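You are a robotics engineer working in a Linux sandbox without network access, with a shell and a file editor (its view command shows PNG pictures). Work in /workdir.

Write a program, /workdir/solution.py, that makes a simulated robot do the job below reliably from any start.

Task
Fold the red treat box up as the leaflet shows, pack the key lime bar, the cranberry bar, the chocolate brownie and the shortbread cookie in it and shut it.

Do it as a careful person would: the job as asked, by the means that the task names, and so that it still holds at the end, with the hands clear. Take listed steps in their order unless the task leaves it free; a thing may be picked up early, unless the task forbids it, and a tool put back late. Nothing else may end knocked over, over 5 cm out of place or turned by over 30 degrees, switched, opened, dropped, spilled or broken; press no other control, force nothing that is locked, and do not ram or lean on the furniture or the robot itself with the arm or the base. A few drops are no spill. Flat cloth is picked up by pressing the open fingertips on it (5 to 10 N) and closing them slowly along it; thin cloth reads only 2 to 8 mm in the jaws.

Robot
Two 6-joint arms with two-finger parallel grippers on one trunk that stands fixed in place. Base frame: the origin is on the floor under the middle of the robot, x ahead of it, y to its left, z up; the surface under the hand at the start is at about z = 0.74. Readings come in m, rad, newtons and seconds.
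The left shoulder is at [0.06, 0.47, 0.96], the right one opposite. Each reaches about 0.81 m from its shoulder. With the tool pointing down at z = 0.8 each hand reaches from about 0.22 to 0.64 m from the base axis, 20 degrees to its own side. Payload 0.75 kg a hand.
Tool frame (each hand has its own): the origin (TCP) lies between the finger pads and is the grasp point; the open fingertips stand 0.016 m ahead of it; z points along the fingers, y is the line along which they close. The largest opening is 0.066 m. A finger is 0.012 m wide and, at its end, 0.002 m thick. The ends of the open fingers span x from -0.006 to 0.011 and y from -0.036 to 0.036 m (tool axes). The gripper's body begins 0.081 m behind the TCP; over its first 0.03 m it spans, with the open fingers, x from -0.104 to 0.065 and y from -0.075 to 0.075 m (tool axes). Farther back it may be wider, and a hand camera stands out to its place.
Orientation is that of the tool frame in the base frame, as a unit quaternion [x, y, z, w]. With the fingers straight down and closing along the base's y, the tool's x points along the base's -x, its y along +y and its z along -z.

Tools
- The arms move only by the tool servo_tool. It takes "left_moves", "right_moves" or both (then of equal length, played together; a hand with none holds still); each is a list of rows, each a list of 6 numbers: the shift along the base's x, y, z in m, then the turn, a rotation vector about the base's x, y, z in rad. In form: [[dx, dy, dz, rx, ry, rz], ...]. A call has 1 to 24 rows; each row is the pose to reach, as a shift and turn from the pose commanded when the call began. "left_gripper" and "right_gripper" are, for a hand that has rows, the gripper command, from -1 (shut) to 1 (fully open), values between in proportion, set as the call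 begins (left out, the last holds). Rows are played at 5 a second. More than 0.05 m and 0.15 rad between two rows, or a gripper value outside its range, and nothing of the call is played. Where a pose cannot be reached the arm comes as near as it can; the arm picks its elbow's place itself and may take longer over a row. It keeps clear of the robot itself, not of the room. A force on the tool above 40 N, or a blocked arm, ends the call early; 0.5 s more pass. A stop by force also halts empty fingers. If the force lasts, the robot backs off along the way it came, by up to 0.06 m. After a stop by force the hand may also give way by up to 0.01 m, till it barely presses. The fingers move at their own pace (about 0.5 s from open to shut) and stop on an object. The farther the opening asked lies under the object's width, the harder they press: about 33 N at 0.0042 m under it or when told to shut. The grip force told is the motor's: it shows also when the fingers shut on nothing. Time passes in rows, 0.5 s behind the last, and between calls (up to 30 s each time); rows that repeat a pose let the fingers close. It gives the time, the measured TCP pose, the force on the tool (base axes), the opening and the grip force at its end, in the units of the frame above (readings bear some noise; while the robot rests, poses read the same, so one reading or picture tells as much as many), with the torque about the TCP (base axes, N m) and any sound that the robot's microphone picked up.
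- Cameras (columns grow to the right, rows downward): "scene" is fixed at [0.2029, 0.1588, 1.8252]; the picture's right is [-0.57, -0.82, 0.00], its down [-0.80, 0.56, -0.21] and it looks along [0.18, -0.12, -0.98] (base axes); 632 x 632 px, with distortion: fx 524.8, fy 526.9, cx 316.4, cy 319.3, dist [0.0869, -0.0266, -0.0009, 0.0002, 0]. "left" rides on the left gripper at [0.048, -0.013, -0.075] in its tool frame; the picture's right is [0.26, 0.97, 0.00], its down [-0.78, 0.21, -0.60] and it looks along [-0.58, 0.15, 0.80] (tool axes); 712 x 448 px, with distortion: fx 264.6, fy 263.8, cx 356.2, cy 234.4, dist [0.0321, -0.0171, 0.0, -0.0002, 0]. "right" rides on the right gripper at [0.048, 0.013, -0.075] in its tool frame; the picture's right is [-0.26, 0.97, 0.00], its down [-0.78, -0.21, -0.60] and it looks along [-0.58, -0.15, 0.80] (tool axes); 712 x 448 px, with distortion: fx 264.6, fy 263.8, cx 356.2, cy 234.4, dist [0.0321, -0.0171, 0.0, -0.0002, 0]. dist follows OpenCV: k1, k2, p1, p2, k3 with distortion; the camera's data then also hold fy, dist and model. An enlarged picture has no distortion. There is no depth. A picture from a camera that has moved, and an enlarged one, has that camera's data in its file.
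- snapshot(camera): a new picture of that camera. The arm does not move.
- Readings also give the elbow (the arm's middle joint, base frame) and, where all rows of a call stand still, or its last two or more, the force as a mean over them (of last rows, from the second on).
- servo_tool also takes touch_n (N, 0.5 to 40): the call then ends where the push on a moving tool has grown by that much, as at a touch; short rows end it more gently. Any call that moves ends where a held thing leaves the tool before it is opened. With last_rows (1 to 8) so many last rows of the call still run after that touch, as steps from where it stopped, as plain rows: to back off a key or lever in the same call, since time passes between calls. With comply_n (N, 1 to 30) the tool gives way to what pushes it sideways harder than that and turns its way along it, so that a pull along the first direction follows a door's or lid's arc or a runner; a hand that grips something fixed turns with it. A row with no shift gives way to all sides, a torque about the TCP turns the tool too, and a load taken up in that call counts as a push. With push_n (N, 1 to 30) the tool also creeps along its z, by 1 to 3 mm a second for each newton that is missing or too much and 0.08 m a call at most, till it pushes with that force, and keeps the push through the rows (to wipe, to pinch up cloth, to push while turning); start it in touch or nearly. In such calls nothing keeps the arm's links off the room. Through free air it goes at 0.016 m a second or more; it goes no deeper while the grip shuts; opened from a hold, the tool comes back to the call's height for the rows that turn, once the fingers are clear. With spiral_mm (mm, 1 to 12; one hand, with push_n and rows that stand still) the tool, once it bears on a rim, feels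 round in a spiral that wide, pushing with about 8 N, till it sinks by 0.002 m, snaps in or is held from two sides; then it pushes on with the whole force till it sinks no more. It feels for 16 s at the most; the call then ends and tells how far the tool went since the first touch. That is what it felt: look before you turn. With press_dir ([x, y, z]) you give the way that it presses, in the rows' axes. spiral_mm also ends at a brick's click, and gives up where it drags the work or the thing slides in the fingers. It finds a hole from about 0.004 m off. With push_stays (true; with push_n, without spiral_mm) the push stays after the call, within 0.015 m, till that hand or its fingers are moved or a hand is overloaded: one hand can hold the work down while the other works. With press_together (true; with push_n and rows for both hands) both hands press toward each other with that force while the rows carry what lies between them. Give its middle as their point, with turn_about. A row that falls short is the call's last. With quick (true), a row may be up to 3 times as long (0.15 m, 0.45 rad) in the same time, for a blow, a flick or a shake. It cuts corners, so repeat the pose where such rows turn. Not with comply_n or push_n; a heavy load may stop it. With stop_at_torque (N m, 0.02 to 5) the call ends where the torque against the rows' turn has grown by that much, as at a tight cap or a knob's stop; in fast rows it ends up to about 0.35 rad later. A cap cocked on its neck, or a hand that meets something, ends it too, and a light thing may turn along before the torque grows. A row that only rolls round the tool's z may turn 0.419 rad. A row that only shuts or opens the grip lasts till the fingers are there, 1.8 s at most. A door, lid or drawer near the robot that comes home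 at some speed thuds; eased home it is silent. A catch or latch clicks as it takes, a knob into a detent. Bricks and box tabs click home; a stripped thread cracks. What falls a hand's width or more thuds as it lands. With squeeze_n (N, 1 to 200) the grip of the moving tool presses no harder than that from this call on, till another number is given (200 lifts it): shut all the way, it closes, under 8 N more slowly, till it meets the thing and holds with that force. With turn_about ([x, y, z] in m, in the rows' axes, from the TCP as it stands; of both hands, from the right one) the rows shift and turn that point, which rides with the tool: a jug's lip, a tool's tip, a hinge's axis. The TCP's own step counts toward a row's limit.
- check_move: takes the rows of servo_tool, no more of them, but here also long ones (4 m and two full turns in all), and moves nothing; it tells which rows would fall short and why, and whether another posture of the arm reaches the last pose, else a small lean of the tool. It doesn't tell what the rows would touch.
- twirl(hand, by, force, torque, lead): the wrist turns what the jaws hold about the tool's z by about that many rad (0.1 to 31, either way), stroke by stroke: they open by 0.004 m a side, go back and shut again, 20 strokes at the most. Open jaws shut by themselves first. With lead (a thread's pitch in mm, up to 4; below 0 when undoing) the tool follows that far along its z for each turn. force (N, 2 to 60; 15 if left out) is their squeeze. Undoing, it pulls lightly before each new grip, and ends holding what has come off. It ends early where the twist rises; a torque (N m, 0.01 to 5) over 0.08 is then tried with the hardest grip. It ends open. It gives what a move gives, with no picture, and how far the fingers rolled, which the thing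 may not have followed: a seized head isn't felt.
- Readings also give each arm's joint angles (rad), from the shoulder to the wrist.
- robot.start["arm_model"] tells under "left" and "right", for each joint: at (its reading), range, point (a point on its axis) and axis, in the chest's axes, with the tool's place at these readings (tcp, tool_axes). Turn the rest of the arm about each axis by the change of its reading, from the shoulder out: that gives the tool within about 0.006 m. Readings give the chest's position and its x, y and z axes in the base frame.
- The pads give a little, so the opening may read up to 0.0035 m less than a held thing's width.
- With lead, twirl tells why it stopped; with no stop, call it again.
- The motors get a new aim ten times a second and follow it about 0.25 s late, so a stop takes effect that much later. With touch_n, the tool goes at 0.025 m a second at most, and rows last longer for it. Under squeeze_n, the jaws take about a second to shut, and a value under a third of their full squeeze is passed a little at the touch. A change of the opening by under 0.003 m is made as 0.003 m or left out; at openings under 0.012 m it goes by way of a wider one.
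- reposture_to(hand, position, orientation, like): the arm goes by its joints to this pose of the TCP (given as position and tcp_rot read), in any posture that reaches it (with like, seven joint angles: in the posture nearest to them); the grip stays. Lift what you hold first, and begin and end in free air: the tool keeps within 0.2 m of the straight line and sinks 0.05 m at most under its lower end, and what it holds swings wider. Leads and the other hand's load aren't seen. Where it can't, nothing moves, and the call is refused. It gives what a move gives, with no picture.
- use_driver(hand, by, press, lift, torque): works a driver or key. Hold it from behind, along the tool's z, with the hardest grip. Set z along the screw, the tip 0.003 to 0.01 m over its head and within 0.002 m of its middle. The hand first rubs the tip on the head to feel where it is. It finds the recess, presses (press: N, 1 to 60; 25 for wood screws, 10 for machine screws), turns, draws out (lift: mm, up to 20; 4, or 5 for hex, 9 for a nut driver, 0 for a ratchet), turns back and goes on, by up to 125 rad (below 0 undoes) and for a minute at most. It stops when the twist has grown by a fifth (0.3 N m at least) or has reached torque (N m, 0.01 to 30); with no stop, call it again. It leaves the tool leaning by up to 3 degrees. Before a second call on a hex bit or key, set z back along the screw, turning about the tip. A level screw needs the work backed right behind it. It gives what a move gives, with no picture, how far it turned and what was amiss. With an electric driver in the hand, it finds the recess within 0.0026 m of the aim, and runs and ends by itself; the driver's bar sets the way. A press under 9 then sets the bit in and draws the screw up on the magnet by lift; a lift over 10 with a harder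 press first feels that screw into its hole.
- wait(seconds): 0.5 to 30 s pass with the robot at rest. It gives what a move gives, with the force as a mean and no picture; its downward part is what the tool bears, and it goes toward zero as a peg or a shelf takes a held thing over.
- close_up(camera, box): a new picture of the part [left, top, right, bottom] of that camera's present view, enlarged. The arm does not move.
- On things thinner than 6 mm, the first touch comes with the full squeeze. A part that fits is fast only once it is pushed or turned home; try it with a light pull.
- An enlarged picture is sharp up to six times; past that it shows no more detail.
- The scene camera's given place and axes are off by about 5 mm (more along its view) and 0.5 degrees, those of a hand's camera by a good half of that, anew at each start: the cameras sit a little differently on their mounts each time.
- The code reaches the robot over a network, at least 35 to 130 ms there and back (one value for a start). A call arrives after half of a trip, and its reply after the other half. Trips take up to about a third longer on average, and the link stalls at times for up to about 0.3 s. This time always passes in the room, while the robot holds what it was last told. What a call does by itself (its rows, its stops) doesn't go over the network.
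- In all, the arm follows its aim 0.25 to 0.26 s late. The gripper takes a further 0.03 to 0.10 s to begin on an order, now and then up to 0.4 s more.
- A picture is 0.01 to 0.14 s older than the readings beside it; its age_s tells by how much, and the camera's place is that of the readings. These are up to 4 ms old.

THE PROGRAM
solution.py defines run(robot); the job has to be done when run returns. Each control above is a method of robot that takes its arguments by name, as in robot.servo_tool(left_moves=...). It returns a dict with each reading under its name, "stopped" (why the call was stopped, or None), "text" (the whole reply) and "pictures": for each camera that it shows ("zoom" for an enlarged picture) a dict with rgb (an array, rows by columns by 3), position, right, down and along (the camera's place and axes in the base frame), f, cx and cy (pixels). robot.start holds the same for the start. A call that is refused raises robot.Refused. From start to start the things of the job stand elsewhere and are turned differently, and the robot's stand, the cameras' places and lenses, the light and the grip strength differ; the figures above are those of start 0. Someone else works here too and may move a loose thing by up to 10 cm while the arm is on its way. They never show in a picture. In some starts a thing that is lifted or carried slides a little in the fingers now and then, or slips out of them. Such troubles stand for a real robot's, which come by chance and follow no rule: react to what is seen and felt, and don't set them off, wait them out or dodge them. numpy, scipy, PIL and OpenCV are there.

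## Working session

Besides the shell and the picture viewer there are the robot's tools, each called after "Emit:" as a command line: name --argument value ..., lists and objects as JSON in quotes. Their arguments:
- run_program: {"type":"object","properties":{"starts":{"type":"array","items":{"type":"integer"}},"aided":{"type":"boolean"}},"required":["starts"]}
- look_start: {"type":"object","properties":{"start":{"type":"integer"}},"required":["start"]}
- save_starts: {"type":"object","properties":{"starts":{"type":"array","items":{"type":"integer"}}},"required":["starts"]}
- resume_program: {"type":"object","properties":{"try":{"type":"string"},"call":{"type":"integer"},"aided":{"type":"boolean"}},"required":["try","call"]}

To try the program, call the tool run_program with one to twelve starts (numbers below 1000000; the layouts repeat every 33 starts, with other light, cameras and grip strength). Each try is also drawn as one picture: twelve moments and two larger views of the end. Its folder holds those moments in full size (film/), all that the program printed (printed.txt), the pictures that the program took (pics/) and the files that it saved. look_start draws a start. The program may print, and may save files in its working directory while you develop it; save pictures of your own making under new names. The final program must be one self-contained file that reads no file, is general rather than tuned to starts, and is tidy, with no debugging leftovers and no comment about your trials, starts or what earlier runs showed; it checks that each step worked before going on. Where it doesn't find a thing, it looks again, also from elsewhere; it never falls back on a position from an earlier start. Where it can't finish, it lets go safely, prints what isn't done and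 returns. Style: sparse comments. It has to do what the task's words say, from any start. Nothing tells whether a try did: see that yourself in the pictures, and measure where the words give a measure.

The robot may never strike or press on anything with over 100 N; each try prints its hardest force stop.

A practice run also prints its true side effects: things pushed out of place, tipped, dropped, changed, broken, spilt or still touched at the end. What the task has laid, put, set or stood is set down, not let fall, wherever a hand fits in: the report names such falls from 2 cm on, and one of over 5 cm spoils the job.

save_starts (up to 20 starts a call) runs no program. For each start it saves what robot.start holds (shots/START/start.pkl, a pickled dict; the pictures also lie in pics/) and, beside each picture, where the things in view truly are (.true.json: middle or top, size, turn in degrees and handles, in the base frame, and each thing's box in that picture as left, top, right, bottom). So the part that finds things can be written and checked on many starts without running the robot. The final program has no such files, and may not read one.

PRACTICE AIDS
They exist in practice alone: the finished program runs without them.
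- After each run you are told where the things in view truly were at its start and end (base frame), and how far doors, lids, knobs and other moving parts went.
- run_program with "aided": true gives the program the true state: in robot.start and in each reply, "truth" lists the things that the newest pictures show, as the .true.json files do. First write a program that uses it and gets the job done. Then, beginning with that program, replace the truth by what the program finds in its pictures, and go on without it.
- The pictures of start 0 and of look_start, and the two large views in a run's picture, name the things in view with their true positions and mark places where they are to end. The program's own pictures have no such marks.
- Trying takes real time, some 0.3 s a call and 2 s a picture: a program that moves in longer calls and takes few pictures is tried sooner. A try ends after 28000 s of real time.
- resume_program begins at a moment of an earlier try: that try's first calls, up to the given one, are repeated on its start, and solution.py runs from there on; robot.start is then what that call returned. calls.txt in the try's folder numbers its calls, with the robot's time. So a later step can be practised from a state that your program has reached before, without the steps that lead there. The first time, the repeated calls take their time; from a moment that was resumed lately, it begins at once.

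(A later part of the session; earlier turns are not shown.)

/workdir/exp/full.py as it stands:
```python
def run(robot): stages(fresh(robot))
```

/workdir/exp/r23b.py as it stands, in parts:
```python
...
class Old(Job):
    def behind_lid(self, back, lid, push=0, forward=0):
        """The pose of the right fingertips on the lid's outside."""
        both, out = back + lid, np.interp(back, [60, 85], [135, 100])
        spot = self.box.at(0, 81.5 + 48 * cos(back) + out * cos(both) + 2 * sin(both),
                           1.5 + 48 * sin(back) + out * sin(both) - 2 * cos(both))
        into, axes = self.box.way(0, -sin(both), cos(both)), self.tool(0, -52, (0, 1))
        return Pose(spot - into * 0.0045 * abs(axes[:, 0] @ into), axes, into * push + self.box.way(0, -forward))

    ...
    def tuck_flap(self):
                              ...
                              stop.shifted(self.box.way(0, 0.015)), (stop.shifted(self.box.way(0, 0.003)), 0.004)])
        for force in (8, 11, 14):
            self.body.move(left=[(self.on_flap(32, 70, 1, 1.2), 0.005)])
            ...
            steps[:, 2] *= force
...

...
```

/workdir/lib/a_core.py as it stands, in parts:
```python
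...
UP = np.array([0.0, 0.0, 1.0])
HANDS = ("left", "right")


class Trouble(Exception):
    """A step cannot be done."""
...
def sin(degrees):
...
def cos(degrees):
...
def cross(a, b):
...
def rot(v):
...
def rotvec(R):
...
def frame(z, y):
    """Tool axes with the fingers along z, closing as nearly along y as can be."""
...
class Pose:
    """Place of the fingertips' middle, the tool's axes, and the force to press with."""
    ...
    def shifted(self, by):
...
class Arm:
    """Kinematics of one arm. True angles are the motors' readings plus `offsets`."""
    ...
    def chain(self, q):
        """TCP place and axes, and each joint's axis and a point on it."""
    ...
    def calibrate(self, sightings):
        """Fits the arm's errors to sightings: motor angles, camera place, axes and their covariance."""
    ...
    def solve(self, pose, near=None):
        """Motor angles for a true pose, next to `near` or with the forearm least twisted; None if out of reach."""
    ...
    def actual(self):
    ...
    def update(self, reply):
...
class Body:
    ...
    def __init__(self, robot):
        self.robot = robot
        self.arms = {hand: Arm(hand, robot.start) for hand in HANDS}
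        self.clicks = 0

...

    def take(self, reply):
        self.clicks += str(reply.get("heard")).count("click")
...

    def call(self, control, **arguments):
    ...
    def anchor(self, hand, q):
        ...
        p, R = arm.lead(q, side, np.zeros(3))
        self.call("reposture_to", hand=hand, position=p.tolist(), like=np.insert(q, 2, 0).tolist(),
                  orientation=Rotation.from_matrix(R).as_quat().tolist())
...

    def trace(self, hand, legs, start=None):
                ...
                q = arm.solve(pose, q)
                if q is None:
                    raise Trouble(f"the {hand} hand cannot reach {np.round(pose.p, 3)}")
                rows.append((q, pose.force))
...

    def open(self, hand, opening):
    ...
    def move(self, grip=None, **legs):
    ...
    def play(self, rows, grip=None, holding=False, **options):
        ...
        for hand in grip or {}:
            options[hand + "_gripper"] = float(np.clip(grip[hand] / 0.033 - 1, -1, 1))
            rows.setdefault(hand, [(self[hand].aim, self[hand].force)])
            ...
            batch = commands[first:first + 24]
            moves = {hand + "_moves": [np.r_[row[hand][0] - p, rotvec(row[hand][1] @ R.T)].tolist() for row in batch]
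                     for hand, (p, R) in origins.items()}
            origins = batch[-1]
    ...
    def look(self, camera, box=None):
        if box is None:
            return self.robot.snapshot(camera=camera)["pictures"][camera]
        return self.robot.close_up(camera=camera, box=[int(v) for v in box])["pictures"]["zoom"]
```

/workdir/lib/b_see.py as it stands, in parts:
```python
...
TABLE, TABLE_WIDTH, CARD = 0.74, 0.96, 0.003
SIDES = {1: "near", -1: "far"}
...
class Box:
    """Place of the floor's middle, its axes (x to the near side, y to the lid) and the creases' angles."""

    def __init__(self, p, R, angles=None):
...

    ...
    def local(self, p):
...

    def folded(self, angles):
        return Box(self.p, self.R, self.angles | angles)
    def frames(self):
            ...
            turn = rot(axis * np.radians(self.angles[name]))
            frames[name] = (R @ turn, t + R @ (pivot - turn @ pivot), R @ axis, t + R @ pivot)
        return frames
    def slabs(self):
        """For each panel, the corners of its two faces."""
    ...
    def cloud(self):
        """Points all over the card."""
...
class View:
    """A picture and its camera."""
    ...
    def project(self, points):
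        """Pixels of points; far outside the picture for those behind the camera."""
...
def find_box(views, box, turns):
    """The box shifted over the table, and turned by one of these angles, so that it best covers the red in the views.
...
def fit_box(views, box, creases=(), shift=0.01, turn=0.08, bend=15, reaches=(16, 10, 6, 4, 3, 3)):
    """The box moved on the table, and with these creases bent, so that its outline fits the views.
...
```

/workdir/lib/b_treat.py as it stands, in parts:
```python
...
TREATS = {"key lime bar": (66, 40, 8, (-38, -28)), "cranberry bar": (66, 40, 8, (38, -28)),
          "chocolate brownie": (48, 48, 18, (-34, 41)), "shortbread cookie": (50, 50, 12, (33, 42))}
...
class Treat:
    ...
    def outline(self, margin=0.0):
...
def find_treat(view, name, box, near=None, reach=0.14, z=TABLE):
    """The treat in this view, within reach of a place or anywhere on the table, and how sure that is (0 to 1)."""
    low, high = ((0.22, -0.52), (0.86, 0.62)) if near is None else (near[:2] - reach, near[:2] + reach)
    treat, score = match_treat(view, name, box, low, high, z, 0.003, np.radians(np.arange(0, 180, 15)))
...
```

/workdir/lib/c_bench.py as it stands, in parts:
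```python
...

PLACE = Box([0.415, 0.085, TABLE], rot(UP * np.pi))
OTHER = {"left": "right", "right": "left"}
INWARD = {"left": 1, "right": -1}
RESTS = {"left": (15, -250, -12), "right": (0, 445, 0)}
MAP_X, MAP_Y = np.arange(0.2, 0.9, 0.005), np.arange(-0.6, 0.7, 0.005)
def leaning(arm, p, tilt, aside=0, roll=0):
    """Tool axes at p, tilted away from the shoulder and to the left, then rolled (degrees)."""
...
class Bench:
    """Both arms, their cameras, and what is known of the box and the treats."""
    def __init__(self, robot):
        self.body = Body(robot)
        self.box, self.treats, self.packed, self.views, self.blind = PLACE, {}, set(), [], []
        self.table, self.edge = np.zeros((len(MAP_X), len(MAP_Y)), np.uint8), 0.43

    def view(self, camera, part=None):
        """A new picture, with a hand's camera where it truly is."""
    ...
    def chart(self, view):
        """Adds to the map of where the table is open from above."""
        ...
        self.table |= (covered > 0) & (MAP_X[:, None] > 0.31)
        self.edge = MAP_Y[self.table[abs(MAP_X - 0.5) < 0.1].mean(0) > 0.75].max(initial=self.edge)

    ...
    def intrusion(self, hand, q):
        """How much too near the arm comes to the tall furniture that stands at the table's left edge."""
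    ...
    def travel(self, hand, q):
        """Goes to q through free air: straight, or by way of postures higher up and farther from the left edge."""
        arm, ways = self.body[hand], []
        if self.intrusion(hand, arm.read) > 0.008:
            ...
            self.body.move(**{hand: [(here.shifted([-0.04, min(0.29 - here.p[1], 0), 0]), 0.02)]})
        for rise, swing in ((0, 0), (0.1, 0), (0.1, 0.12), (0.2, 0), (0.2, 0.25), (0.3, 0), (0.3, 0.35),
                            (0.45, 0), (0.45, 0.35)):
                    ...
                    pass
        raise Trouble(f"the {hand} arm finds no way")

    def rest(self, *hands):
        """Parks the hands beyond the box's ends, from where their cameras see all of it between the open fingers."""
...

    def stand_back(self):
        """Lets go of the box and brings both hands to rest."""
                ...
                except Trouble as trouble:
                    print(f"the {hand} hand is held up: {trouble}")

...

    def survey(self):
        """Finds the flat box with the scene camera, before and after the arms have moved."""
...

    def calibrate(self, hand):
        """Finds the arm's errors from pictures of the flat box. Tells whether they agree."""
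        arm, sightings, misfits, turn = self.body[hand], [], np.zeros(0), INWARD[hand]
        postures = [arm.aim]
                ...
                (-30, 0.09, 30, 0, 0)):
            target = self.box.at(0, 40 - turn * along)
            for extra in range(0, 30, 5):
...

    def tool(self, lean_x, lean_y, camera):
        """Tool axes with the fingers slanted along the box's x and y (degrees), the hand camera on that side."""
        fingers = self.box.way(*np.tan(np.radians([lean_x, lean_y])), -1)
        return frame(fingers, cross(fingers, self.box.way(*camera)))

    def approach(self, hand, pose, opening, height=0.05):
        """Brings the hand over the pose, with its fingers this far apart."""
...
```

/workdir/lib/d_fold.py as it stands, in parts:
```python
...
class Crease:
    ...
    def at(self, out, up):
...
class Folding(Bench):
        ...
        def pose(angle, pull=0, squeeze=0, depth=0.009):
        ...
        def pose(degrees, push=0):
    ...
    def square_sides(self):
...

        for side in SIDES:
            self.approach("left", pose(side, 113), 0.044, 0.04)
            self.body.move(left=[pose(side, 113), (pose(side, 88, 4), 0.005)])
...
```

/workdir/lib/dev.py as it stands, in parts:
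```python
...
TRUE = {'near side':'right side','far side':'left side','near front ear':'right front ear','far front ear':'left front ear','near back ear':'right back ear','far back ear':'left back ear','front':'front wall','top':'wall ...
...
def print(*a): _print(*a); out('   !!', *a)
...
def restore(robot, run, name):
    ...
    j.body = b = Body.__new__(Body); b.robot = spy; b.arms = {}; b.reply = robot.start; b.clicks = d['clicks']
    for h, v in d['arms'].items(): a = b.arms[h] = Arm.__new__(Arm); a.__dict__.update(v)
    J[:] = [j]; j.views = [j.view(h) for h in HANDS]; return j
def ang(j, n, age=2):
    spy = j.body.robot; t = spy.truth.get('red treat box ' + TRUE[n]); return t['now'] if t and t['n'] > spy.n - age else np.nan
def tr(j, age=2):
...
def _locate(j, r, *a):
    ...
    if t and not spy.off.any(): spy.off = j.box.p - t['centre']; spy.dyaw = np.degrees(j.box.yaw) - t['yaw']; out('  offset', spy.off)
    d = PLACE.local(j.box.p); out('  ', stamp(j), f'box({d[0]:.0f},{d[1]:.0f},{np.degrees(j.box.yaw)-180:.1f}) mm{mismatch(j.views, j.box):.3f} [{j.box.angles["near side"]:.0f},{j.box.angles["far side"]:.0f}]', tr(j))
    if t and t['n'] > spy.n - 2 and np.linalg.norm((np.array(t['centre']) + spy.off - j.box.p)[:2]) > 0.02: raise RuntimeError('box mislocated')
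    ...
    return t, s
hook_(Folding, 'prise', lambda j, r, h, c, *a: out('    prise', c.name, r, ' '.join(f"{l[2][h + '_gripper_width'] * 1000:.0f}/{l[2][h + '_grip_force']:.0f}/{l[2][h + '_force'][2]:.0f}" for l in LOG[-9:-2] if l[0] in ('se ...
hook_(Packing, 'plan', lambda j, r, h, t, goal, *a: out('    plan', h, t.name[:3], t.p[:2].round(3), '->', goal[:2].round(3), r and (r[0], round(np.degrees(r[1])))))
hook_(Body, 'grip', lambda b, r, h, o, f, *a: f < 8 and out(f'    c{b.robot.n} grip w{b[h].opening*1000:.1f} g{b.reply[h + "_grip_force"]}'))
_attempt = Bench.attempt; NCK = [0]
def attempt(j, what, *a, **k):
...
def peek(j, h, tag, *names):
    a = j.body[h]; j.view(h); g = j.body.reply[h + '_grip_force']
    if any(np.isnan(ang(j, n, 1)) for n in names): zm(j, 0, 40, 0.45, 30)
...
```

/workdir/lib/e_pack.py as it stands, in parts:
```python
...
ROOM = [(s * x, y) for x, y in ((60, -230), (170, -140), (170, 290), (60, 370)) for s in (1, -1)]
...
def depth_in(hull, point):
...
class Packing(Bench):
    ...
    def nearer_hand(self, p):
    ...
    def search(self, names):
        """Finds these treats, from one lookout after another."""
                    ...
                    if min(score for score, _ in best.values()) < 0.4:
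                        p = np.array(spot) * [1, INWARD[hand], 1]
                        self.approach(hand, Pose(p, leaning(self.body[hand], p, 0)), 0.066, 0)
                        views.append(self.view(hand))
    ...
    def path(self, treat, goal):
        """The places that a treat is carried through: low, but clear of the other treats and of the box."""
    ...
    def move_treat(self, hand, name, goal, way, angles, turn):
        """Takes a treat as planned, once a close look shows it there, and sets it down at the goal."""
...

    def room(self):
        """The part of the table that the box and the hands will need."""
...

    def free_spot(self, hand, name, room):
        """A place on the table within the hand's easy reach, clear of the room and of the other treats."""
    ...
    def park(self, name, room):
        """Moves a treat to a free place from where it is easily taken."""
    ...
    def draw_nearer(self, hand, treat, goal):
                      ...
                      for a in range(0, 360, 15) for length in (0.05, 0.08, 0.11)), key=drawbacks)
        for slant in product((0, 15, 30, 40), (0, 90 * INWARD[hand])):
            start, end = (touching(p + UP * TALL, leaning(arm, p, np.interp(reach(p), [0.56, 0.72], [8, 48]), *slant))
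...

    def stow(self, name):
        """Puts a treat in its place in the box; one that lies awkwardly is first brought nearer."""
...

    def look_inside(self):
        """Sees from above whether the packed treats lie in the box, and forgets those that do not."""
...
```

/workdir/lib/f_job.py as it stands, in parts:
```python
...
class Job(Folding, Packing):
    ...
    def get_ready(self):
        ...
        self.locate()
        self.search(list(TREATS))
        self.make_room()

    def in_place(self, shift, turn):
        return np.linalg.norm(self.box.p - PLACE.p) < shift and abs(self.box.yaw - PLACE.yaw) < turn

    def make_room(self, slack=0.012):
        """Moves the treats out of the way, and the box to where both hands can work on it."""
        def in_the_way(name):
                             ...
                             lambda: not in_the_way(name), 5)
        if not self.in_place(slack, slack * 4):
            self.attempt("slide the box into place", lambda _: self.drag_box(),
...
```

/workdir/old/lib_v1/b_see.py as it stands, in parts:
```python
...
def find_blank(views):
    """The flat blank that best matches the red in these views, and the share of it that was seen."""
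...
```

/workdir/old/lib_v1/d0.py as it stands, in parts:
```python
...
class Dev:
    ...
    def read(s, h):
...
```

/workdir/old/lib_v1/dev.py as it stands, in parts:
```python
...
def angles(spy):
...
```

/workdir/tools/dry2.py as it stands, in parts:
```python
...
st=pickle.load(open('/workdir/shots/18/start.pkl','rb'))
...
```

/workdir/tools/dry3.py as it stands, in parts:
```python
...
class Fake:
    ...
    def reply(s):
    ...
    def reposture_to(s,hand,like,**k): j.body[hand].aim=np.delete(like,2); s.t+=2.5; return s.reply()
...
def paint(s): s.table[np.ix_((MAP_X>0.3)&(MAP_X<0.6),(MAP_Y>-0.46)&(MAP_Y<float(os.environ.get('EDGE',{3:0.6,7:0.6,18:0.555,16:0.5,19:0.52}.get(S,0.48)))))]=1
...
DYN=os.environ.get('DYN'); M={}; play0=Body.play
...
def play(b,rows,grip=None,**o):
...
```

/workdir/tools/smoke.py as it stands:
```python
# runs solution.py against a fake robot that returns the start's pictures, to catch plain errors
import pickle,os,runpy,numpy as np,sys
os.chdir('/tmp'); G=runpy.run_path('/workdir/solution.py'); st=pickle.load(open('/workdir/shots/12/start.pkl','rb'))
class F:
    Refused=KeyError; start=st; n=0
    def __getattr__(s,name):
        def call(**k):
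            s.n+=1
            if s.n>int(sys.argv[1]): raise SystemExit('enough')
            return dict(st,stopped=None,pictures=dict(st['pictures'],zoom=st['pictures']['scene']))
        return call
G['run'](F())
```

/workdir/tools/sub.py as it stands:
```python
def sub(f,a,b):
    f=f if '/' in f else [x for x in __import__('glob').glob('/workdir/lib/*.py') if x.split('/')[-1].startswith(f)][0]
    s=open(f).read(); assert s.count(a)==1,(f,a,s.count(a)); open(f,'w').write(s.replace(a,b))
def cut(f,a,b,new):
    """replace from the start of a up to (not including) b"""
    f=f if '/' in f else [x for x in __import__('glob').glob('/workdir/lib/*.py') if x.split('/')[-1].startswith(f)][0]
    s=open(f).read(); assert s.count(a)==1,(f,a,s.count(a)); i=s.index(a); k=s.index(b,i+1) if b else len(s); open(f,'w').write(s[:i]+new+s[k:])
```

View /workdir/view/m.png

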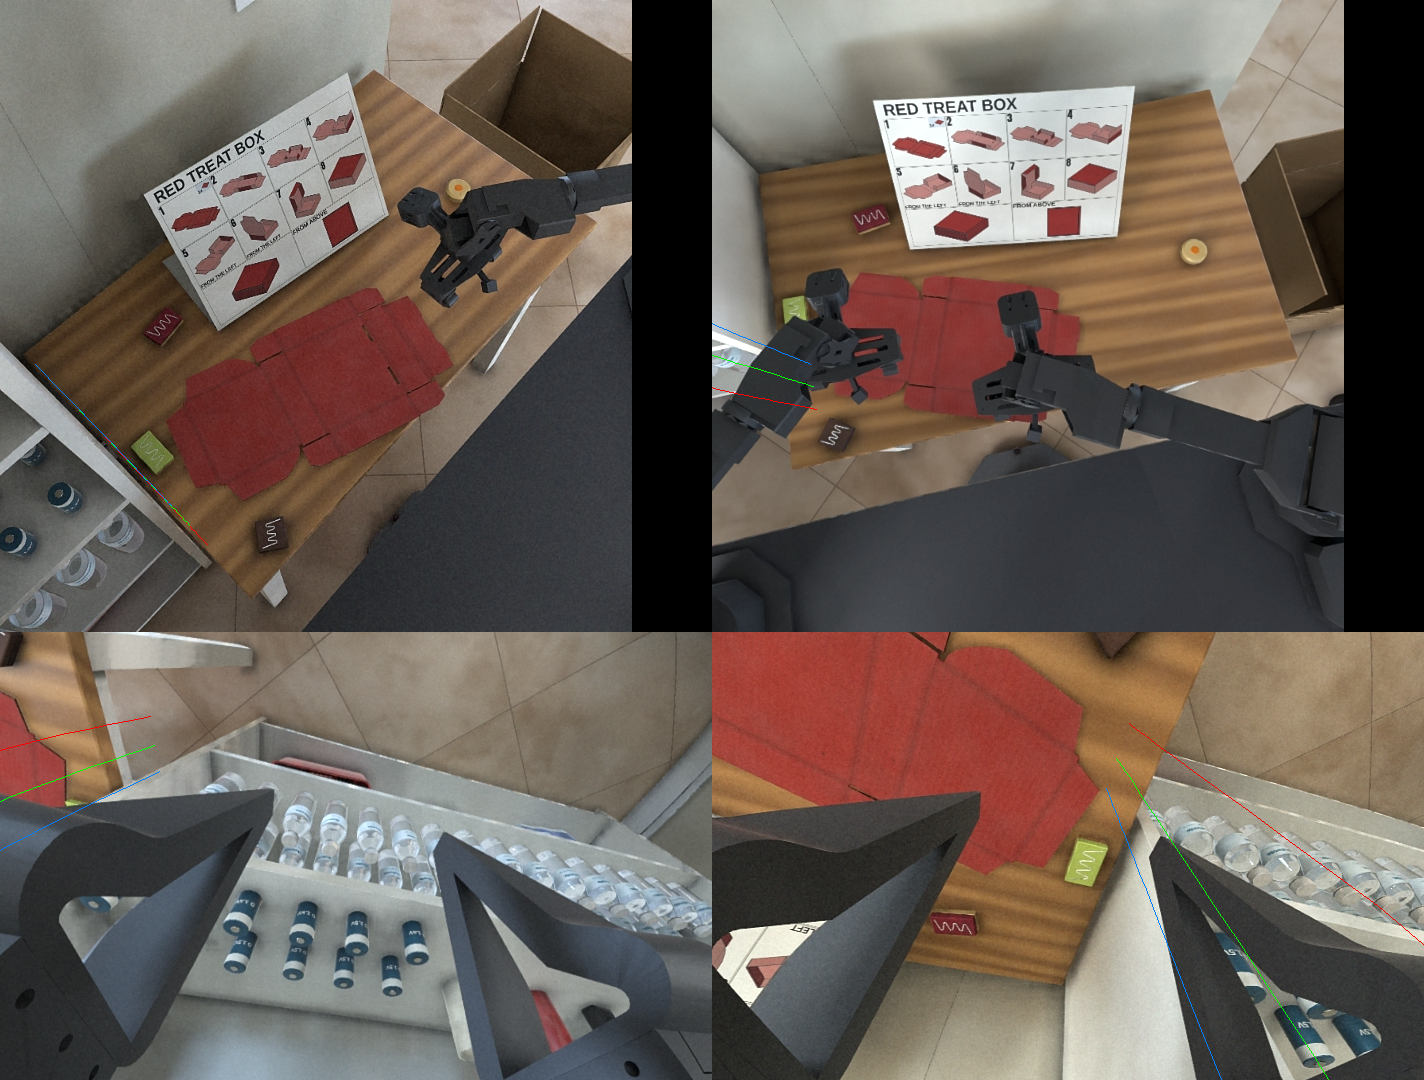

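```bash
cd /workdir && cat tools/dry3.py; grep -n -E '"left"|"right"|left=|right=|PLACE|INWARD|left hand|right hand|right finger' lib/[a-f]_*.py | wc -l
```

```text
# kinematic clearance check with faked vision: dry3.py START [stage ...]
import sys,pickle,os,json,glob,numpy as np
from scipy.spatial import cKDTree
from scipy.spatial.transform import Rotation as Rot
G={}; exec(compile(''.join(open(f'/workdir/lib/{n}.py').read() for n in ('a_core','b_see','b_treat','c_bench','d_fold','e_pack','f_job')),'solution.py','exec'),G); globals().update({k:v for k,v in G.items() if not k.startswith('__')})
S=int(sys.argv[1]); st=pickle.load(open(f'/workdir/shots/{S}/start.pkl','rb')); T={}
for fn in glob.glob(f'/workdir/shots/{S}/pics/000_*.true.json'):
    d=json.load(open(fn)); T.update({t['name']:t for t in (d['things'] if isinstance(d,dict) else d)})
src=open('/workdir/tools/dry2.py').read(); exec(src[src.index('def grid'):src.index('class Fake')])
class Fake:
    Refused=RuntimeError; start=st; w={'left':0.066,'right':0.066}; t=0
    def reply(s):
        r=dict(st,clock=s.t,stopped=None,text='',heard='click click')
        for h,a in j.body.arms.items():
            p,R=a.chain(a.aim)[:2]; r[h+'_position']=list(p); r[h+'_tcp_rot']=list(Rot.from_matrix(R).as_quat()); r[h+'_joint angles']=list(np.insert(a.aim,2,0)); r[h+'_gripper_width']=s.w[h]
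        return r
    def reposture_to(s,hand,like,**k): j.body[hand].aim=np.delete(like,2); s.t+=2.5; return s.reply()
    def servo_tool(s,**k): s.t+=0.6+0.2*max(len(v) for n,v in k.items() if 'moves' in n); return s.reply()
    def wait(s,seconds): s.t+=seconds; return s.reply()
f=Fake(); j=Job(f); t=T['red treat box']; j.box=Box([*t['centre'][:2],0.74],rot(UP*np.radians(t['yaw'])))
W={n:Treat(n,[*T[n]['centre'][:2],0.74],np.radians(T[n]['yaw'])) for n in TREATS}; SC=View(st['pictures']['scene']); CUR=[None]
Bench.view=lambda s,*a:SC; Bench.locate=lambda s:None; Bench.survey=lambda s:(s.rest('right','left'),paint(s),s.chart(SC),[s.chart(View(st['pictures'][h])) for h in HANDS])
def paint(s): s.table[np.ix_((MAP_X>0.3)&(MAP_X<0.6),(MAP_Y>-0.46)&(MAP_Y<float(os.environ.get('EDGE',{3:0.6,7:0.6,18:0.555,16:0.5,19:0.52}.get(S,0.48)))))]=1
def stands(s,n,a,*k): s.box.angles[n]=a; return True
Job.ear_angle=lambda s,n:s.box.angles[n]
if os.environ.get('SHIFT'):
    for h,a in j.body.arms.items(): a.shift=np.array(eval(os.environ['SHIFT']))*[1,INWARD[h],1]/1000
Bench.stands=stands; G['fit_view']=lambda *a:(None,0); cal=Bench.calibrate; Bench.calibrate=lambda s,h:cal(s,h) or True
Packing.mind_neighbours=lambda *a:None
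def ft(v,n,*a,**k): CUR[0]=n; return Treat(n,W[n].p,W[n].yaw),0.9
G['find_treat']=ft; mt=Packing.move_treat
def move_treat(s,h,n,goal,way,angles,turn):
    print('   move',h,n[:3],W[n].p[:2].round(3),goal[:2].round(3),angles,round(np.degrees(turn))); mt(s,h,n,goal,way,angles,turn); W[n]=s.treats[n]
Packing.move_treat=move_treat
dn=Packing.draw_nearer
def draw_nearer(s,h,t,g):
    dn(s,h,t,g); W[t.name]=Treat(t.name,s.body[h].goal().p*[1,1,0]+UP*0.74,t.yaw); print('   drawn',t.name,t.p[:2].round(2),W[t.name].p[:2].round(2))
Packing.draw_nearer=draw_nearer
if os.environ.get("OFF"):
    db=Folding.drag_box; x,y,a=eval(os.environ["OFF"]); Job.in_place=lambda s,*k:getattr(s,"dragged",0)
    def drag(s): db(s); s.dragged=1; s.box=Box(PLACE.at(x,y),rot(UP*np.radians(a))@PLACE.R,s.box.angles)
    Folding.drag_box=drag
if os.environ.get("RETRY"):
    rf=Folding.roll_front; Folding.roll_front=lambda s:(rf(s),s.seat_tabs(),s.rest("left"),rf(s))
DYN=os.environ.get('DYN'); M={}; play0=Body.play
def note(k,v,info=''):
    if k not in M or v<M[k][0]: M[k]=(v,info)
def play(b,rows,grip=None,**o):
    for h,w in (grip or {}).items(): f.w[h]=W[CUR[0]].width if o.get('squeeze_n')==SQUEEZE else w+0.007 if 11<o.get('squeeze_n',0)<18 else w
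    tag=sys._getframe(1); names=[]
    while tag and len(names)<4:
        if tag.f_code.co_name not in ('move','<module>','anchor','travel'): names.append(f'{tag.f_code.co_name}')
        tag=tag.f_back
    tag='<'.join(names[:2]); T=cKDTree(j.box.cloud()); C={h:cloud(h,f.w[h]) for h in HANDS}
    for i in range(0,max([len(r) for r in rows.values()]+[0]),2):
        V={}
        for h in HANDS:
            a=b[h]; q=rows[h][min(i,len(rows[h])-1)][0] if h in rows else a.aim; p,R,_,pts=a.chain(q); p=p+a.shift; pts=pts+a.shift; body,fin=(c@R.T+p for c in C[h])
            fore=pts[2]+(pts[3]-pts[2])*np.linspace(0,1,16)[:,None]; V[h]=np.vstack([body,fin]),fore
            if h in rows:
                note('table',body[:,2].min()-0.74,tag); note('box',min(T.query(body)[0].min(),T.query(fore)[0].min()-0.035),tag); A=np.vstack([body,fin])
                if 'dry' in o: note('fingers',T.query(fin)[0].min(),tag)
                note('leaflet',(0.60+0.55*(A[:,2]-0.74)-A[:,0]).min(),tag); note('lim',np.minimum(q-a.range[:,0],a.range[:,1]-q).min()/1000*57.3,tag)
                B_=np.vstack([A,fore+[0,0.03,0]]); note('shelf',np.maximum(0.41-B_[:,0],(j.edge if DYN else 0.44)-B_[:,1]).min(),tag); low=A[A[:,2]<0.86]; note('platform',(low[:,0].min() if len(low) else 1)-0.17,tag)
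                if 'dry' not in o: note('q4',abs(q[4])/1000*57.3,tag); prev=rows[h][min(i,len(rows[h])-1)-1][0] if 0<i else a.aim; note('-dq',-abs(q-prev).max()*57.3/1000,tag)
        (A,fa),(B,fb)=V['left'],V['right']; tb=cKDTree(B)
        note('hands',min(tb.query(A)[0].min(),tb.query(fa)[0].min()-0.035,cKDTree(A).query(fb)[0].min()-0.035),tag)
    if 'dry' not in o: return play0(b,rows,grip,**o)
anchor0=Body.anchor
def anchor(b,h,q):
    a=b[h]; play(b,{h:[(a.aim+(q-a.aim)*t,np.zeros(3)) for t in np.linspace(0,1,20)[1:]]},dry=True); anchor0(b,h,q)
Body.anchor=anchor; Body.play=play
lim=dict(table=25,box=15,leaflet=-150,q4=15,lim=8,platform=20,hands=30,fingers=12,shelf=15); lim['-dq']=-17
for s in sys.argv[2:] or ('get_ready','fold_sides','fold_ears','fold_front','fold_lid','fold_back','pack','shut'):
    M.clear(); t0=f.t
    if s=='fold': j.box.angles|={n:90 for n in NAMES if n!='floor'}|dict(back=48,lid=0,flap=66); continue
    try: getattr(j,s)()
    except Trouble as e: print('TROUBLE',e)
    print(S,s,f'{f.t-t0:.0f}s',' '.join(f"{k}={v*1000:.0f}[{i}]" for k,(v,i) in M.items() if v*1000<lim[k]))
107
```

```bash
cd /workdir && python3 - <<'EOF'
import sys,re; sys.path.insert(0,'tools')
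from sub import *
# ---- a_core
sub('a_','HANDS = ("left", "right")\n','# The hands go by the end of the box that they work on.\nHANDS = ("front", "rear")\n')
sub('a_','''        self.arms = {hand: Arm(hand, robot.start) for hand in HANDS}
''','''        self.arms = {hand: Arm(name, robot.start) for hand, name in zip(HANDS, ("left", "right"))}
''')
sub('a_','''    def take(self, reply):''','''    def swap(self):
        self.arms = dict(zip(HANDS, (self["rear"], self["front"])))

    def take(self, reply):''')
sub('a_','self.call("reposture_to", hand=hand,','self.call("reposture_to", hand=arm.name,')
sub('a_','raise Trouble(f"the {hand} hand cannot reach {np.round(pose.p, 3)}")','raise Trouble(f"the {arm.name} hand cannot reach {np.round(pose.p, 3)}")')
sub('a_','options[hand + "_gripper"]','options[self[hand].name + "_gripper"]')
sub('a_','''            moves = {hand + "_moves": [np.r_[row[hand][0] - p, rotvec(row[hand][1] @ R.T)].tolist() for row in batch]
                     for hand, (p, R) in origins.items()}''','''            moves = {self[hand].name + "_moves": [np.r_[row[hand][0] - p, rotvec(row[hand][1] @ R.T)].tolist()
                                                  for row in batch] for hand, (p, R) in origins.items()}''')
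sub('a_','''        if box is None:
            return self.robot.snapshot''','''        camera = self[camera].name if camera in HANDS else camera
        if box is None:
            return self.robot.snapshot''')
# ---- b_see
sub('b_see','''    """Place of the floor's middle, its axes (x to the near side, y to the lid) and the creases' angles."""
''','''    """Place of the floor's middle, its axes and the creases' angles.
    x points to the near side and y to the lid, so the axes are left-handed if the lid lies to the left."""
''')
sub('b_see','''    def folded(self, angles):''','''    def tool(self, lean_x, lean_y, camera):
        """Tool axes with the fingers slanted along x and y (degrees), and the hand's camera on that side."""
        fingers = self.way(*np.tan(np.radians([lean_x, lean_y])), -1)
        return frame(fingers, cross(fingers, self.way(*camera)))

    def folded(self, angles):''')
sub('b_see','turn @ pivot), R @ axis, t + R @ pivot)','turn @ pivot), cross(R @ way, R[:, 2]), t + R @ pivot)')
sub('b_treat','((0.22, -0.52), (0.86, 0.62))','((0.22, -0.58), (0.86, 0.62))')
# ---- renames
for f in ('c_bench','d_fold','e_pack','f_job'):
    p=f'lib/{f}.py'; s=open(p).read()
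    s=s.replace('"left"','"front"').replace('"right"','"rear"').replace('left=','front=').replace('right=','rear=')
    s=s.replace('left hand','front hand').replace('right hand','rear hand').replace('right fingertips','rear fingertips')
    s=s.replace('self.tool(','self.box.tool(')
    if f!='c_bench': s=re.sub(r'\bPLACE\b','self.place',s)
    open(p,'w').write(s)
# ---- c_bench
sub('c_','PLACE = Box([0.415, 0.085, TABLE], rot(UP * np.pi))\n','''# Where the box is worked on, with its front wall toward the left arm or the right one.
PLACES = {"left": Box([0.415, 0.085, TABLE], np.diag([-1.0, -1, 1])),
          "right": Box([0.415, -0.085, TABLE], np.diag([-1.0, 1, 1]))}
''')
sub('c_','self.blind = PLACE, {}','self.blind = self.place, {}')
sub('c_','''np.uint8), 0.43
''','''np.uint8), 0.36

    @property
    def place(self):
        return PLACES[self.body["front"].name]
''')
sub('c_','self.table[abs(MAP_X - 0.5) < 0.1].mean(0) > 0.75]','self.table[abs(MAP_X - 0.62) < 0.17].mean(0) > 0.3]')
cut('c_','        arm, ways = self.body[hand], []','        for rise, swing in','''        arm, ways, here = self.body[hand], [], self.body[hand].actual()
        if self.intrusion(hand, arm.read) > 0.008 or here.p[1] > self.edge + 0.04:
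            clear = [max(here.p[0] - 0.04, 0.26), min(here.p[1], self.edge - 0.14), here.p[2]]
            self.body.move(**{hand: [(Pose(clear, here.R), 0.02)]})
''')
sub('c_','raise Trouble(f"the {hand} arm finds no way")','raise Trouble(f"the {arm.name} arm finds no way")')
cut('c_','    def rest(self, *hands):','    def stand_back','''    def hover(self, hand, pose):
        """Brings the open hand to a pose for looking, or as near to it as the furniture allows."""
        arm = self.body[hand]
        for aside in np.arange(0, 0.2, 0.01):
            q = arm.solve(pose.shifted([0, -aside, 0]))
            if q is not None and not self.intrusion(hand, q):
                break
        else:
            raise Trouble(f"the {arm.name} hand cannot reach {np.round(pose.p, 3)}")
        if abs(q - arm.read).max() > 0.04:
            self.travel(hand, q)
        self.body.open(hand, 0.066)

    def rest(self, *hands):
        """Parks the hands beyond the box's ends, from where their cameras see all of it between the open fingers."""
        for hand in hands:
            x, y, lean = RESTS[hand]
            self.hover(hand, Pose(self.place.at(x, y, 210), self.place.tool(0, lean, (0, -INWARD[hand]))))

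''')
sub('c_','print(f"the {hand} hand is held up','print(f"the {arm.name} hand is held up')
cut('c_','    def survey(self):','    def calibrate(self, hand):','''    def find_blank(self, views):
        """Finds the flat box, whichever way round it lies, and gives the hands their parts. Tells if it was seen."""
        found = {name: find_box(views, place, range(-90, 90, 3)) for name, place in PLACES.items()}
        name = max(found, key=lambda name: found[name][1])
        if name != self.body["front"].name:
            self.body.swap()
        self.box, share = found[name]
        return share > 0.3

    def survey(self):
        """Finds the table's edge and the flat box with the scene camera, before and after the arms have moved."""
        views = []
        for _ in range(2):
            whole = self.view("scene")
            corners = whole.project([[x, y, TABLE] for x in (0.2, 0.68) for y in (-0.32, 0.42)])
            part = np.clip([corners.min(0), corners.max(0)], 0, np.array(whole.rgb.shape[1::-1]) - 1).ravel()
            views += [whole, self.view("scene", part)]
            self.chart(whole)
            self.rest(*HANDS[::-1])
        if not self.find_blank(views[::2]) and not self.find_blank([self.view(hand) for hand in HANDS]):
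            raise Trouble("the flat box was not found")
        self.box = fit_box(views[1::2], self.box)[0]
        self.chart(views[2])
        self.rest(*HANDS)

''')
sub('c_','np.zeros(0), INWARD[hand]','np.zeros(0), -self.body[hand].sense')
sub('c_','40 - turn * along','40 - INWARD[hand] * along')
cut('c_','    def tool(self, lean_x, lean_y, camera):','    def approach','')
sub('c_','''        if q is None:
            raise Trouble(f"the {hand} hand cannot''','''        if q is None:
            raise Trouble(f"the {self.body[hand].name} hand cannot''')
# ---- e_pack
sub('e_','return "front" if p[1] > -0.03 else "rear"','return "front" if self.place.local(p)[1] < 140 else "rear"')
sub('e_','''                        p = np.array(spot) * [1, INWARD[hand], 1]
                        self.approach(hand, Pose(p, leaning(self.body[hand], p, 0)), 0.066, 0)''','''                        p = np.array(spot) * [1, -self.body[hand].sense, 1]
                        self.hover(hand, Pose(p, leaning(self.body[hand], p, 0)))''')
sub('e_','(0, 90 * INWARD[hand])','(0, -90 * arm.sense)')
cut('e_','    def room(self):','    def free_spot','''    def room(self, corners=ROOM):
        """The part of the table that the box needs on the way to its place, together with these corners there."""
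        box, place = self.box, self.place
        between = Box((box.p + place.p) / 2, rot(rotvec(place.R @ box.R.T) / 2) @ box.R, box.angles)
        points = np.vstack([*[place.at(*corner) for corner in corners], *box.slabs(), *between.slabs(),
                            *place.folded(box.angles).slabs()])
        return cv2.convexHull(points[:, :2].astype(np.float32))

    def stranded(self, name):
        """Whether the treat lies by a hand that cannot reach its place in the box."""
        arm = self.body[self.nearer_hand(self.treats[name].p)]
        return np.linalg.norm((self.place.at(*TREATS[name][3]) - arm.shoulder)[:2]) > 0.625

''')
cut('e_','    def stow(self, name):','    def look_inside','''    def bring(self, name, x, y):
        """Puts a treat on this spot of the box and tells so; one that lies awkwardly is only brought nearer."""
        if name not in self.treats:
            self.search([name])
        treat = self.treats[name]
        hand = self.nearer_hand(treat.p)
        goal, way = self.box.at(x, y, CARD * 1000), self.box.way(0, INWARD[hand])
        plan = self.plan(hand, treat, goal, way, (0, 8, 15, 22))
        if plan is None:
            corners = np.vstack(self.box.slabs())
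            corners = np.vstack([corners + self.box.way(0, -0.03), corners])
            self.park(name, cv2.convexHull(corners[:, :2].astype(np.float32)))
        else:
            self.move_treat(hand, name, goal, way, *plan)
        return plan is not None

    def stow(self, name):
        if self.bring(name, *TREATS[name][3]):
            self.packed.add(name)

''')
# ---- f_job
sub('f_','(self.body["front"].shift + self.body["rear"].shift) * [0.5, 0.5, 0]','sum(arm.shift for arm in self.body.arms.values()) * [0.5, 0.5, 0]')
sub('f_','''        self.search(list(TREATS))
        self.make_room()
''','''        self.search(list(TREATS))
        self.make_room()
        for name in TREATS:
            if self.stranded(name):
                self.pass_over(name)
''')
cut('f_','    def make_room(self, slack=0.012):','        if not self.in_place(slack','''    def in_the_way(self, name):
        """The room that the treat has to leave, if it is in it or lost from sight."""
        room = self.room(() if name in self.treats and self.stranded(name) else ROOM)
        if name not in self.treats or any(depth_in(room, point) > 0 for point in self.treats[name].outline()):
            return room
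        return None

    def pass_over(self, name):
        """Hands a treat to the other hand by way of the flat lid."""
        def action(_):
            if name not in self.treats:
                self.search([name])
            if self.stranded(name):
                self.bring(name, 35, 125)
            else:
                self.park(name, self.room())

        self.attempt(f"pass the {name} over", action,
                     lambda: self.in_the_way(name) is None and not self.stranded(name), 10)

    def make_room(self, slack=0.012):
        """Moves the treats out of the way, and the box to where both hands can work on it."""
        for name in TREATS:
            if name not in self.packed and self.in_the_way(name) is not None:
                self.attempt(f"move the {name} aside", lambda _: self.park(name, self.in_the_way(name)),
                             lambda: self.in_the_way(name) is None, 5)
''')
EOF
./mk && awk 'length>120{print FILENAME": "FNR}' lib/[a-f]_*.py; grep -n -E 'left|right' lib/[c-f]_*.py | cut -c1-190
```

```text
lib/d_fold.py: 179
lib/d_fold.py: 348
lib/c_bench.py:5:# Where the box is worked on, with its front wall toward the left arm or the right one.
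lib/c_bench.py:6:PLACES = {"left": Box([0.415, 0.085, TABLE], np.diag([-1.0, -1, 1])),
lib/c_bench.py:7:          "right": Box([0.415, -0.085, TABLE], np.diag([-1.0, 1, 1]))}
lib/c_bench.py:15:    """Tool axes at p, tilted away from the shoulder and to the left, then rolled (degrees)."""
lib/c_bench.py:17:    left = cross(UP, out)
lib/c_bench.py:18:    z = unit(out * np.tan(np.radians(tilt)) + left * np.tan(np.radians(aside)) - UP)
lib/c_bench.py:19:    return rot(-z * np.radians(roll)) @ frame(z, left)
lib/c_bench.py:68:        """How much too near the arm comes to the tall furniture that stands at the table's left edge."""
lib/c_bench.py:73:        """Goes to q through free air: straight, or by way of postures higher up and farther from the left edge."""
lib/d_fold.py:122:        upright = np.degrees(np.arctan2(-axes[2, 2], -axes[:, 2] @ crease.out))
lib/d_fold.py:128:            tip = edge - crease.turn(max(angle, upright)) @ crease.out * depth
lib/d_fold.py:154:        """Comes down astride an ear and sweeps it in, pushing low down so that its side wall stays upright."""
lib/d_fold.py:229:            # An inner wall that has been rolled before lies on the ears till the front wall is upright.
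lib/d_fold.py:303:        """The pose of the rear fingertips behind the upright back wall (mm)."""
```

```bash
cd /workdir && python3 - <<'EOF'
import sys,re; sys.path.insert(0,'tools')
from sub import *
cut('f_','    def in_the_way(self, name):','    def pass_over','''    def room_from(self, name):
        """The room that a treat has to leave; one that is still to be passed over need only let the box by."""
        return self.room(() if name in self.treats and self.stranded(name) else ROOM)

    def in_the_way(self, name):
        room = self.room_from(name)
        return name not in self.treats or any(depth_in(room, point) > 0 for point in self.treats[name].outline())

''')
sub('f_','''        self.attempt(f"pass the {name} over", action,
                     lambda: self.in_the_way(name) is None and not self.stranded(name), 10)''','''        self.attempt(f"pass the {name} over", action, lambda: not (self.in_the_way(name) or self.stranded(name)), 10)''')
sub('f_','self.in_the_way(name) is not None:','self.in_the_way(name):')
sub('f_','self.park(name, self.in_the_way(name)),','self.park(name, self.room_from(name)),')
sub('f_','lambda: self.in_the_way(name) is None, 5)','lambda: not self.in_the_way(name), 5)')
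sub('f_','self.bring(name, 35, 125)','self.bring(name, 35, 122)')
sub('e_','[1] < 140 else','[1] < 145 else')
# dev
s=open('lib/dev.py').read()
s=s.replace("d = PLACE.local(j.box.p)","d = j.place.local(j.box.p)").replace("l[2][h + '","l[2][j.body[h].name + '").replace('b.reply[h + "','b.reply[b[h].name + "').replace("j.body.reply[h + '","j.body.reply[a.name + '")
s=s.replace("for h, v in d['arms'].items(): a = b.arms[h] = Arm","for h, v in d['arms'].items(): a = b.arms[dict(left='front', right='rear').get(h, h)] = Arm")
s=s.replace("spy = j.body.robot; t = spy.truth.get('red treat box ' + TRUE[n]); return","spy = j.body.robot; m = TRUE[n]\n    if j.body['front'].name == 'right': m = m.replace('right', 'L').replace('left', 'right').replace('L', 'left')\n    t = spy.truth.get('red treat box ' + m); return")
open('lib/dev.py','w').write(s)
s=open('tools/dry3.py').read()
s=s.replace("for h,a in j.body.arms.items():\n            p,R=a.chain(a.aim)[:2];","for a in j.body.arms.values():\n            h=a.name; p,R=a.chain(a.aim)[:2];")
s=s.replace("def reposture_to(s,hand,like,**k): j.body[hand].aim","def reposture_to(s,hand,like,**k): next(a for a in j.body.arms.values() if a.name==hand).aim")
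s=s.replace("t=T['red treat box']; j.box=Box([*t['centre'][:2],0.74],rot(UP*np.radians(t['yaw'])))","t=T['red treat box']; REV=abs(t['yaw'])<90; B0=Box([*t['centre'][:2],0.74],rot(UP*np.radians(t['yaw']))@np.diag([-1 if REV else 1,1,1]))")
s=s.replace("Bench.locate=lambda s:None; Bench.survey=lambda s:(s.rest('right','left'),paint(s),s.chart(SC),[s.chart(View(st['pictures'][h])) for h in HANDS])","Bench.locate=lambda s,o=():s.box.angles.update(o[0] if o else {}); Bench.survey=lambda s:(s.chart(SC),s.rest('rear','front'),REV and s.body.swap(),setattr(s,'box',B0),paint(s),s.chart(SC),s.rest(*HANDS),print('edge',s.edge))")
s=s.replace("{3:0.6,7:0.6,","{29:0.385,62:0.385,95:0.385,3:0.6,7:0.6,").replace("(MAP_Y>-0.46)","(MAP_Y>(-0.56 if REV else -0.46))")
s=s.replace("Box(PLACE.at(x,y),rot(UP*np.radians(a))@PLACE.R","Box(s.place.at(x,y),rot(UP*np.radians(a))@s.place.R").replace('s.rest("left")','s.rest("front")')
s=s.replace("f.w[h]=W","f.w[b[h].name]=W").replace("cloud(h,f.w[h])","cloud(b[h].name,f.w[b[h].name])").replace("V['left'],V['right']","V['front'],V['rear']")
s=s.replace("np.maximum(0.41-B_[:,0],(j.edge if DYN else 0.44)-B_[:,1]).min()","np.maximum((0.47 if REV else 0.41)-B_[:,0],(0.385 if REV else j.edge if DYN else 0.44)-B_[:,1]).min()").replace("shelf=15","shelf=40 if REV else 15")
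s=s.replace("def play(b,rows,grip=None,**o):","def play(b,rows,grip=None,**o):\n    if os.environ.get('V'): print(sys._getframe(2).f_code.co_name,{h:b[h].pose(r[-1][0]).p.round(3) for h,r in rows.items()})")
open('tools/dry3.py','w').write(s)
EOF
sed -n '179p;348p' lib/d_fold.py; for s in 12 29 95; do (python3 tools/dry3.py $s > /tmp/dry_$s.txt 2>&1 &) ; done; sleep 100; cat /tmp/dry_{12,29,95}.txt; nproc
```

```text
            return Pose(self.box.at(side * (x - 22), -15, 38), self.box.tool(0, 35, (0, -1)), self.box.way(-side * push, 0))
            if force == 14 or (self.body["front"].goal().p - self.body["front"].actual().p) @ self.box.way(0, 1) < 0.005:
edge 0.4850000000000009
   move front key [0.406 0.33 ] [0.41 0.37] (180, 0, 0) 8
   move front cra [0.508 0.322] [0.51 0.35] (180, 0, 0) -90
12 get_ready 139s shelf=-5[move_treat<move_treat] q4=15[lift<drag_box]
12 fold_sides 118s 
12 fold_ears 100s 
12 fold_front 137s hands=28[lift<seat_tabs]
12 fold_lid 181s box=15[press<pin]
12 fold_back 54s 
   move front key [0.41 0.37] [0.453 0.113] (0, 0, 0) -74
   move front cra [0.51 0.35] [0.377 0.113] (0, 0, 0) -75
   move front cho [0.603 0.339] [0.449 0.044] (180, 0, 0) -18
   move rear sho [ 0.582 -0.338] [0.382 0.043] (300, 15, 0) 9
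12 pack 96s shelf=-5[approach<move_treat]
12 shut 47s box=0[tuck_flap<action] fingers=1[hover<rest]
edge 0.3800000000000009
   drawn key lime bar [0.56 0.35] [0.55 0.27]
   move rear key [0.555 0.266] [0.38  0.037] (0, 15, 0) -89
   move front key [0.38  0.037] [ 0.55 -0.32] (180, 10, 0) -73
   drawn cranberry bar [0.72 0.18] [0.63 0.23]
   move rear cra [0.627 0.233] [0.56 0.25] (0, 0, 14) 56
   move rear cra [0.56 0.25] [0.38  0.037] (0, 0, 0) -66
   move front cra [0.38  0.037] [ 0.38 -0.37] (180, 10, 0) -73
   move rear cho [0.313 0.301] [0.38  0.037] (270, 0, 0) 35
   move front cho [0.38  0.037] [ 0.36 -0.46] (90, 10, 0) 2
29 get_ready 289s lim=7[move_treat<move_treat] shelf=29[approach<draw_nearer] q4=15[move_treat<move_treat]
29 fold_sides 118s 
29 fold_ears 100s 
29 fold_front 137s hands=28[lift<seat_tabs]
29 fold_lid 186s box=15[press<pin] shelf=39[hook<overfold]
29 fold_back 55s shelf=4[approach<push_back_up]
   move front key [ 0.55 -0.32] [ 0.453 -0.113] (0, 8, 0) 73
   move front cra [ 0.38 -0.37] [ 0.377 -0.113] (0, 0, 0) 73
   move front cho [ 0.36 -0.46] [ 0.449 -0.044] (90, 0, 0) -2
   move front sho [ 0.519 -0.442] [ 0.382 -0.043] (210, 0, 0) 5
29 pack 92s 
29 shut 47s box=0[tuck_flap<action] fingers=1[hover<rest] shelf=12[approach<push_back_up]
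edge 0.3950000000000009
   drawn key lime bar [0.56 0.35] [0.55 0.27]
   move rear key [0.555 0.266] [0.38  0.037] (0, 0, 0) -89
   move front key [0.38  0.037] [ 0.32 -0.35] (180, 10, 0) -65
   drawn cranberry bar [0.72 0.18] [0.63 0.23]
   move rear cra [0.627 0.233] [0.57 0.27] (0, 10, 8) 59
   move rear cra [0.57 0.27] [0.38  0.037] (0, 0, 0) -69
   move front cra [0.38  0.037] [ 0.54 -0.33] (180, 10, 0) -74
   move rear cho [0.313 0.301] [0.38  0.037] (270, 0, 0) 35
   move front cho [0.38  0.037] [ 0.41 -0.37] (90, 10, 0) 16
95 get_ready 294s lim=7[move_treat<move_treat] shelf=14[approach<draw_nearer] q4=14[move_treat<move_treat]
95 fold_sides 118s 
95 fold_ears 100s 
95 fold_front 137s hands=28[lift<seat_tabs]
95 fold_lid 181s box=15[press<pin] shelf=24[hover<rest]
95 fold_back 55s shelf=2[approach<push_back_up]
   move front key [ 0.32 -0.35] [ 0.453 -0.113] (0, 0, 0) 65
   move front cra [ 0.54 -0.33] [ 0.377 -0.113] (0, 8, 0) 74
   move front cho [ 0.41 -0.37] [ 0.449 -0.044] (90, 0, 0) -16
   move front sho [ 0.519 -0.442] [ 0.382 -0.043] (210, 0, 0) 5
95 pack 92s 
95 shut 47s box=0[tuck_flap<action] fingers=0[hover<rest] shelf=11[approach<push_back_up]
2
```

```bash
cd /workdir && python3 - <<'EOF'
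import sys,re; sys.path.insert(0,'tools')
from sub import *
sub('d_','''            return Pose(self.box.at(side * (x - 22), -15, 38), self.box.tool(0, 35, (0, -1)), self.box.way(-side * push, 0))
''','''            return Pose(self.box.at(side * (x - 22), -15, 38), axes, self.box.way(-side * push, 0))
''')
sub('d_','''        for side in SIDES:
            self.approach("front", pose(side, 113)''','''        axes = self.box.tool(0, 35, (0, -1))
        for side in SIDES:
            self.approach("front", pose(side, 113)''')
sub('d_','''            if force == 14 or (self.body["front"].goal().p - self.body["front"].actual().p) @ self.box.way(0, 1) < 0.005:''','''            if force == 14 or (arm.goal().p - arm.actual().p) @ self.box.way(0, 1) < 0.005:''')
sub('d_','''        for force in (8, 11, 14):''','''        arm = self.body["front"]
        for force in (8, 11, 14):''')
sub('d_','''    def behind_lid(self, back''','''    def from_behind(self):
        """Tool axes for pushing from behind the box; the left arm turns its wrist away from the furniture."""
        return rot(UP * (0.3 if self.body["rear"].name == "left" else 0)) @ self.box.tool(0, -52, (0, 1))

    def behind_lid(self, back''')
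sub('d_','self.box.way(0, -sin(both), cos(both)), self.box.tool(0, -52, (0, 1))','self.box.way(0, -sin(both), cos(both)), self.from_behind()')
sub('d_','41 + up), self.box.tool(0, -52, (0, 1)))','41 + up), self.from_behind())')
s=open('tools/dry3.py').read()
s=s.replace("-B_[:,1]).min(),tag); low","-B_[:,1]).min(),tag+str(B_[np.maximum(0.47-B_[:,0],0.385-B_[:,1]).argmin()].round(2))+str(p.round(2))); low")
open('tools/dry3.py','w').write(s)
EOF
for s in 29 95; do (python3 tools/dry3.py $s > /tmp/dry_$s.txt 2>&1 &) ; done; sleep 60; grep -v -E '^   ' /tmp/dry_{29,95}.txt -h
```

```text
edge 0.3800000000000009
29 get_ready 289s lim=7[move_treat<move_treat] shelf=29[approach<draw_nearer[0.53 0.36 0.95][0.52 0.32 0.85]] q4=15[move_treat<move_treat]
29 fold_sides 118s 
29 fold_ears 100s 
29 fold_front 137s hands=28[lift<seat_tabs]
29 fold_lid 186s box=15[press<pin] shelf=39[hook<overfold[0.43 0.35 1.02][0.52 0.16 0.78]]
29 fold_back 65s shelf=36[approach<push_back_up[0.44 0.35 1.04][0.51 0.28 0.98]]
29 pack 92s 
29 shut 52s box=0[tuck_flap<action] fingers=1[hover<rest]
edge 0.3950000000000009
95 get_ready 294s lim=7[move_treat<move_treat] shelf=14[approach<draw_nearer[0.53 0.37 0.93][0.53 0.33 0.84]] q4=14[move_treat<move_treat]
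95 fold_sides 118s 
95 fold_ears 100s 
95 fold_front 137s hands=28[lift<seat_tabs]
95 fold_lid 181s box=15[press<pin] shelf=24[hover<rest[0.45 0.36 0.99][0.51 0.3  0.94]]
95 fold_back 65s shelf=29[approach<push_back_up[0.44 0.36 1.03][0.51 0.29 0.98]]
95 pack 92s 
95 shut 47s box=0[tuck_flap<action] fingers=0[hover<rest] shelf=29[approach<push_back_up[0.44 0.36 1.11][0.39 0.24 0.94]]
```

```bash
cd /workdir; ./mk exp/full.py && python3 tools/smoke.py 30 | tail -3; sed -i 's#shots/12/start.pkl#shots/%s/start.pkl#; s#start.pkl.,.rb.))#start.pkl'"'"' % (sys.argv[2:] or [12])[0],'"'"'rb'"'"'))#' tools/smoke.py; python3 tools/smoke.py 30 95; cat /tmp/dev.txt | tail -5
```

```text
c8 t0 survey [0.461  0.0758 0.74  ] 172.4
c28 t0 calibrate left True [0.3 0.  0.  0.1 0.1 0.  0.  0.  0.1 0.1] [ 0.3 -1.2 -0.   0.5 -2.5  0.3] [ -9.   2. -10.]
c10 t0 survey [0.461  0.0758 0.74  ] 172.4
c30 t0 calibrate front True [0.3 0.  0.  0.1 0.1 0.  0.  0.  0.1 0.1] [ 0.3 -1.2 -0.   0.5 -2.5  0.3] [ -9.   2. -10.]
c20 t0 survey [0.4132 0.0172 0.74  ] 161.3
enough
enough
```

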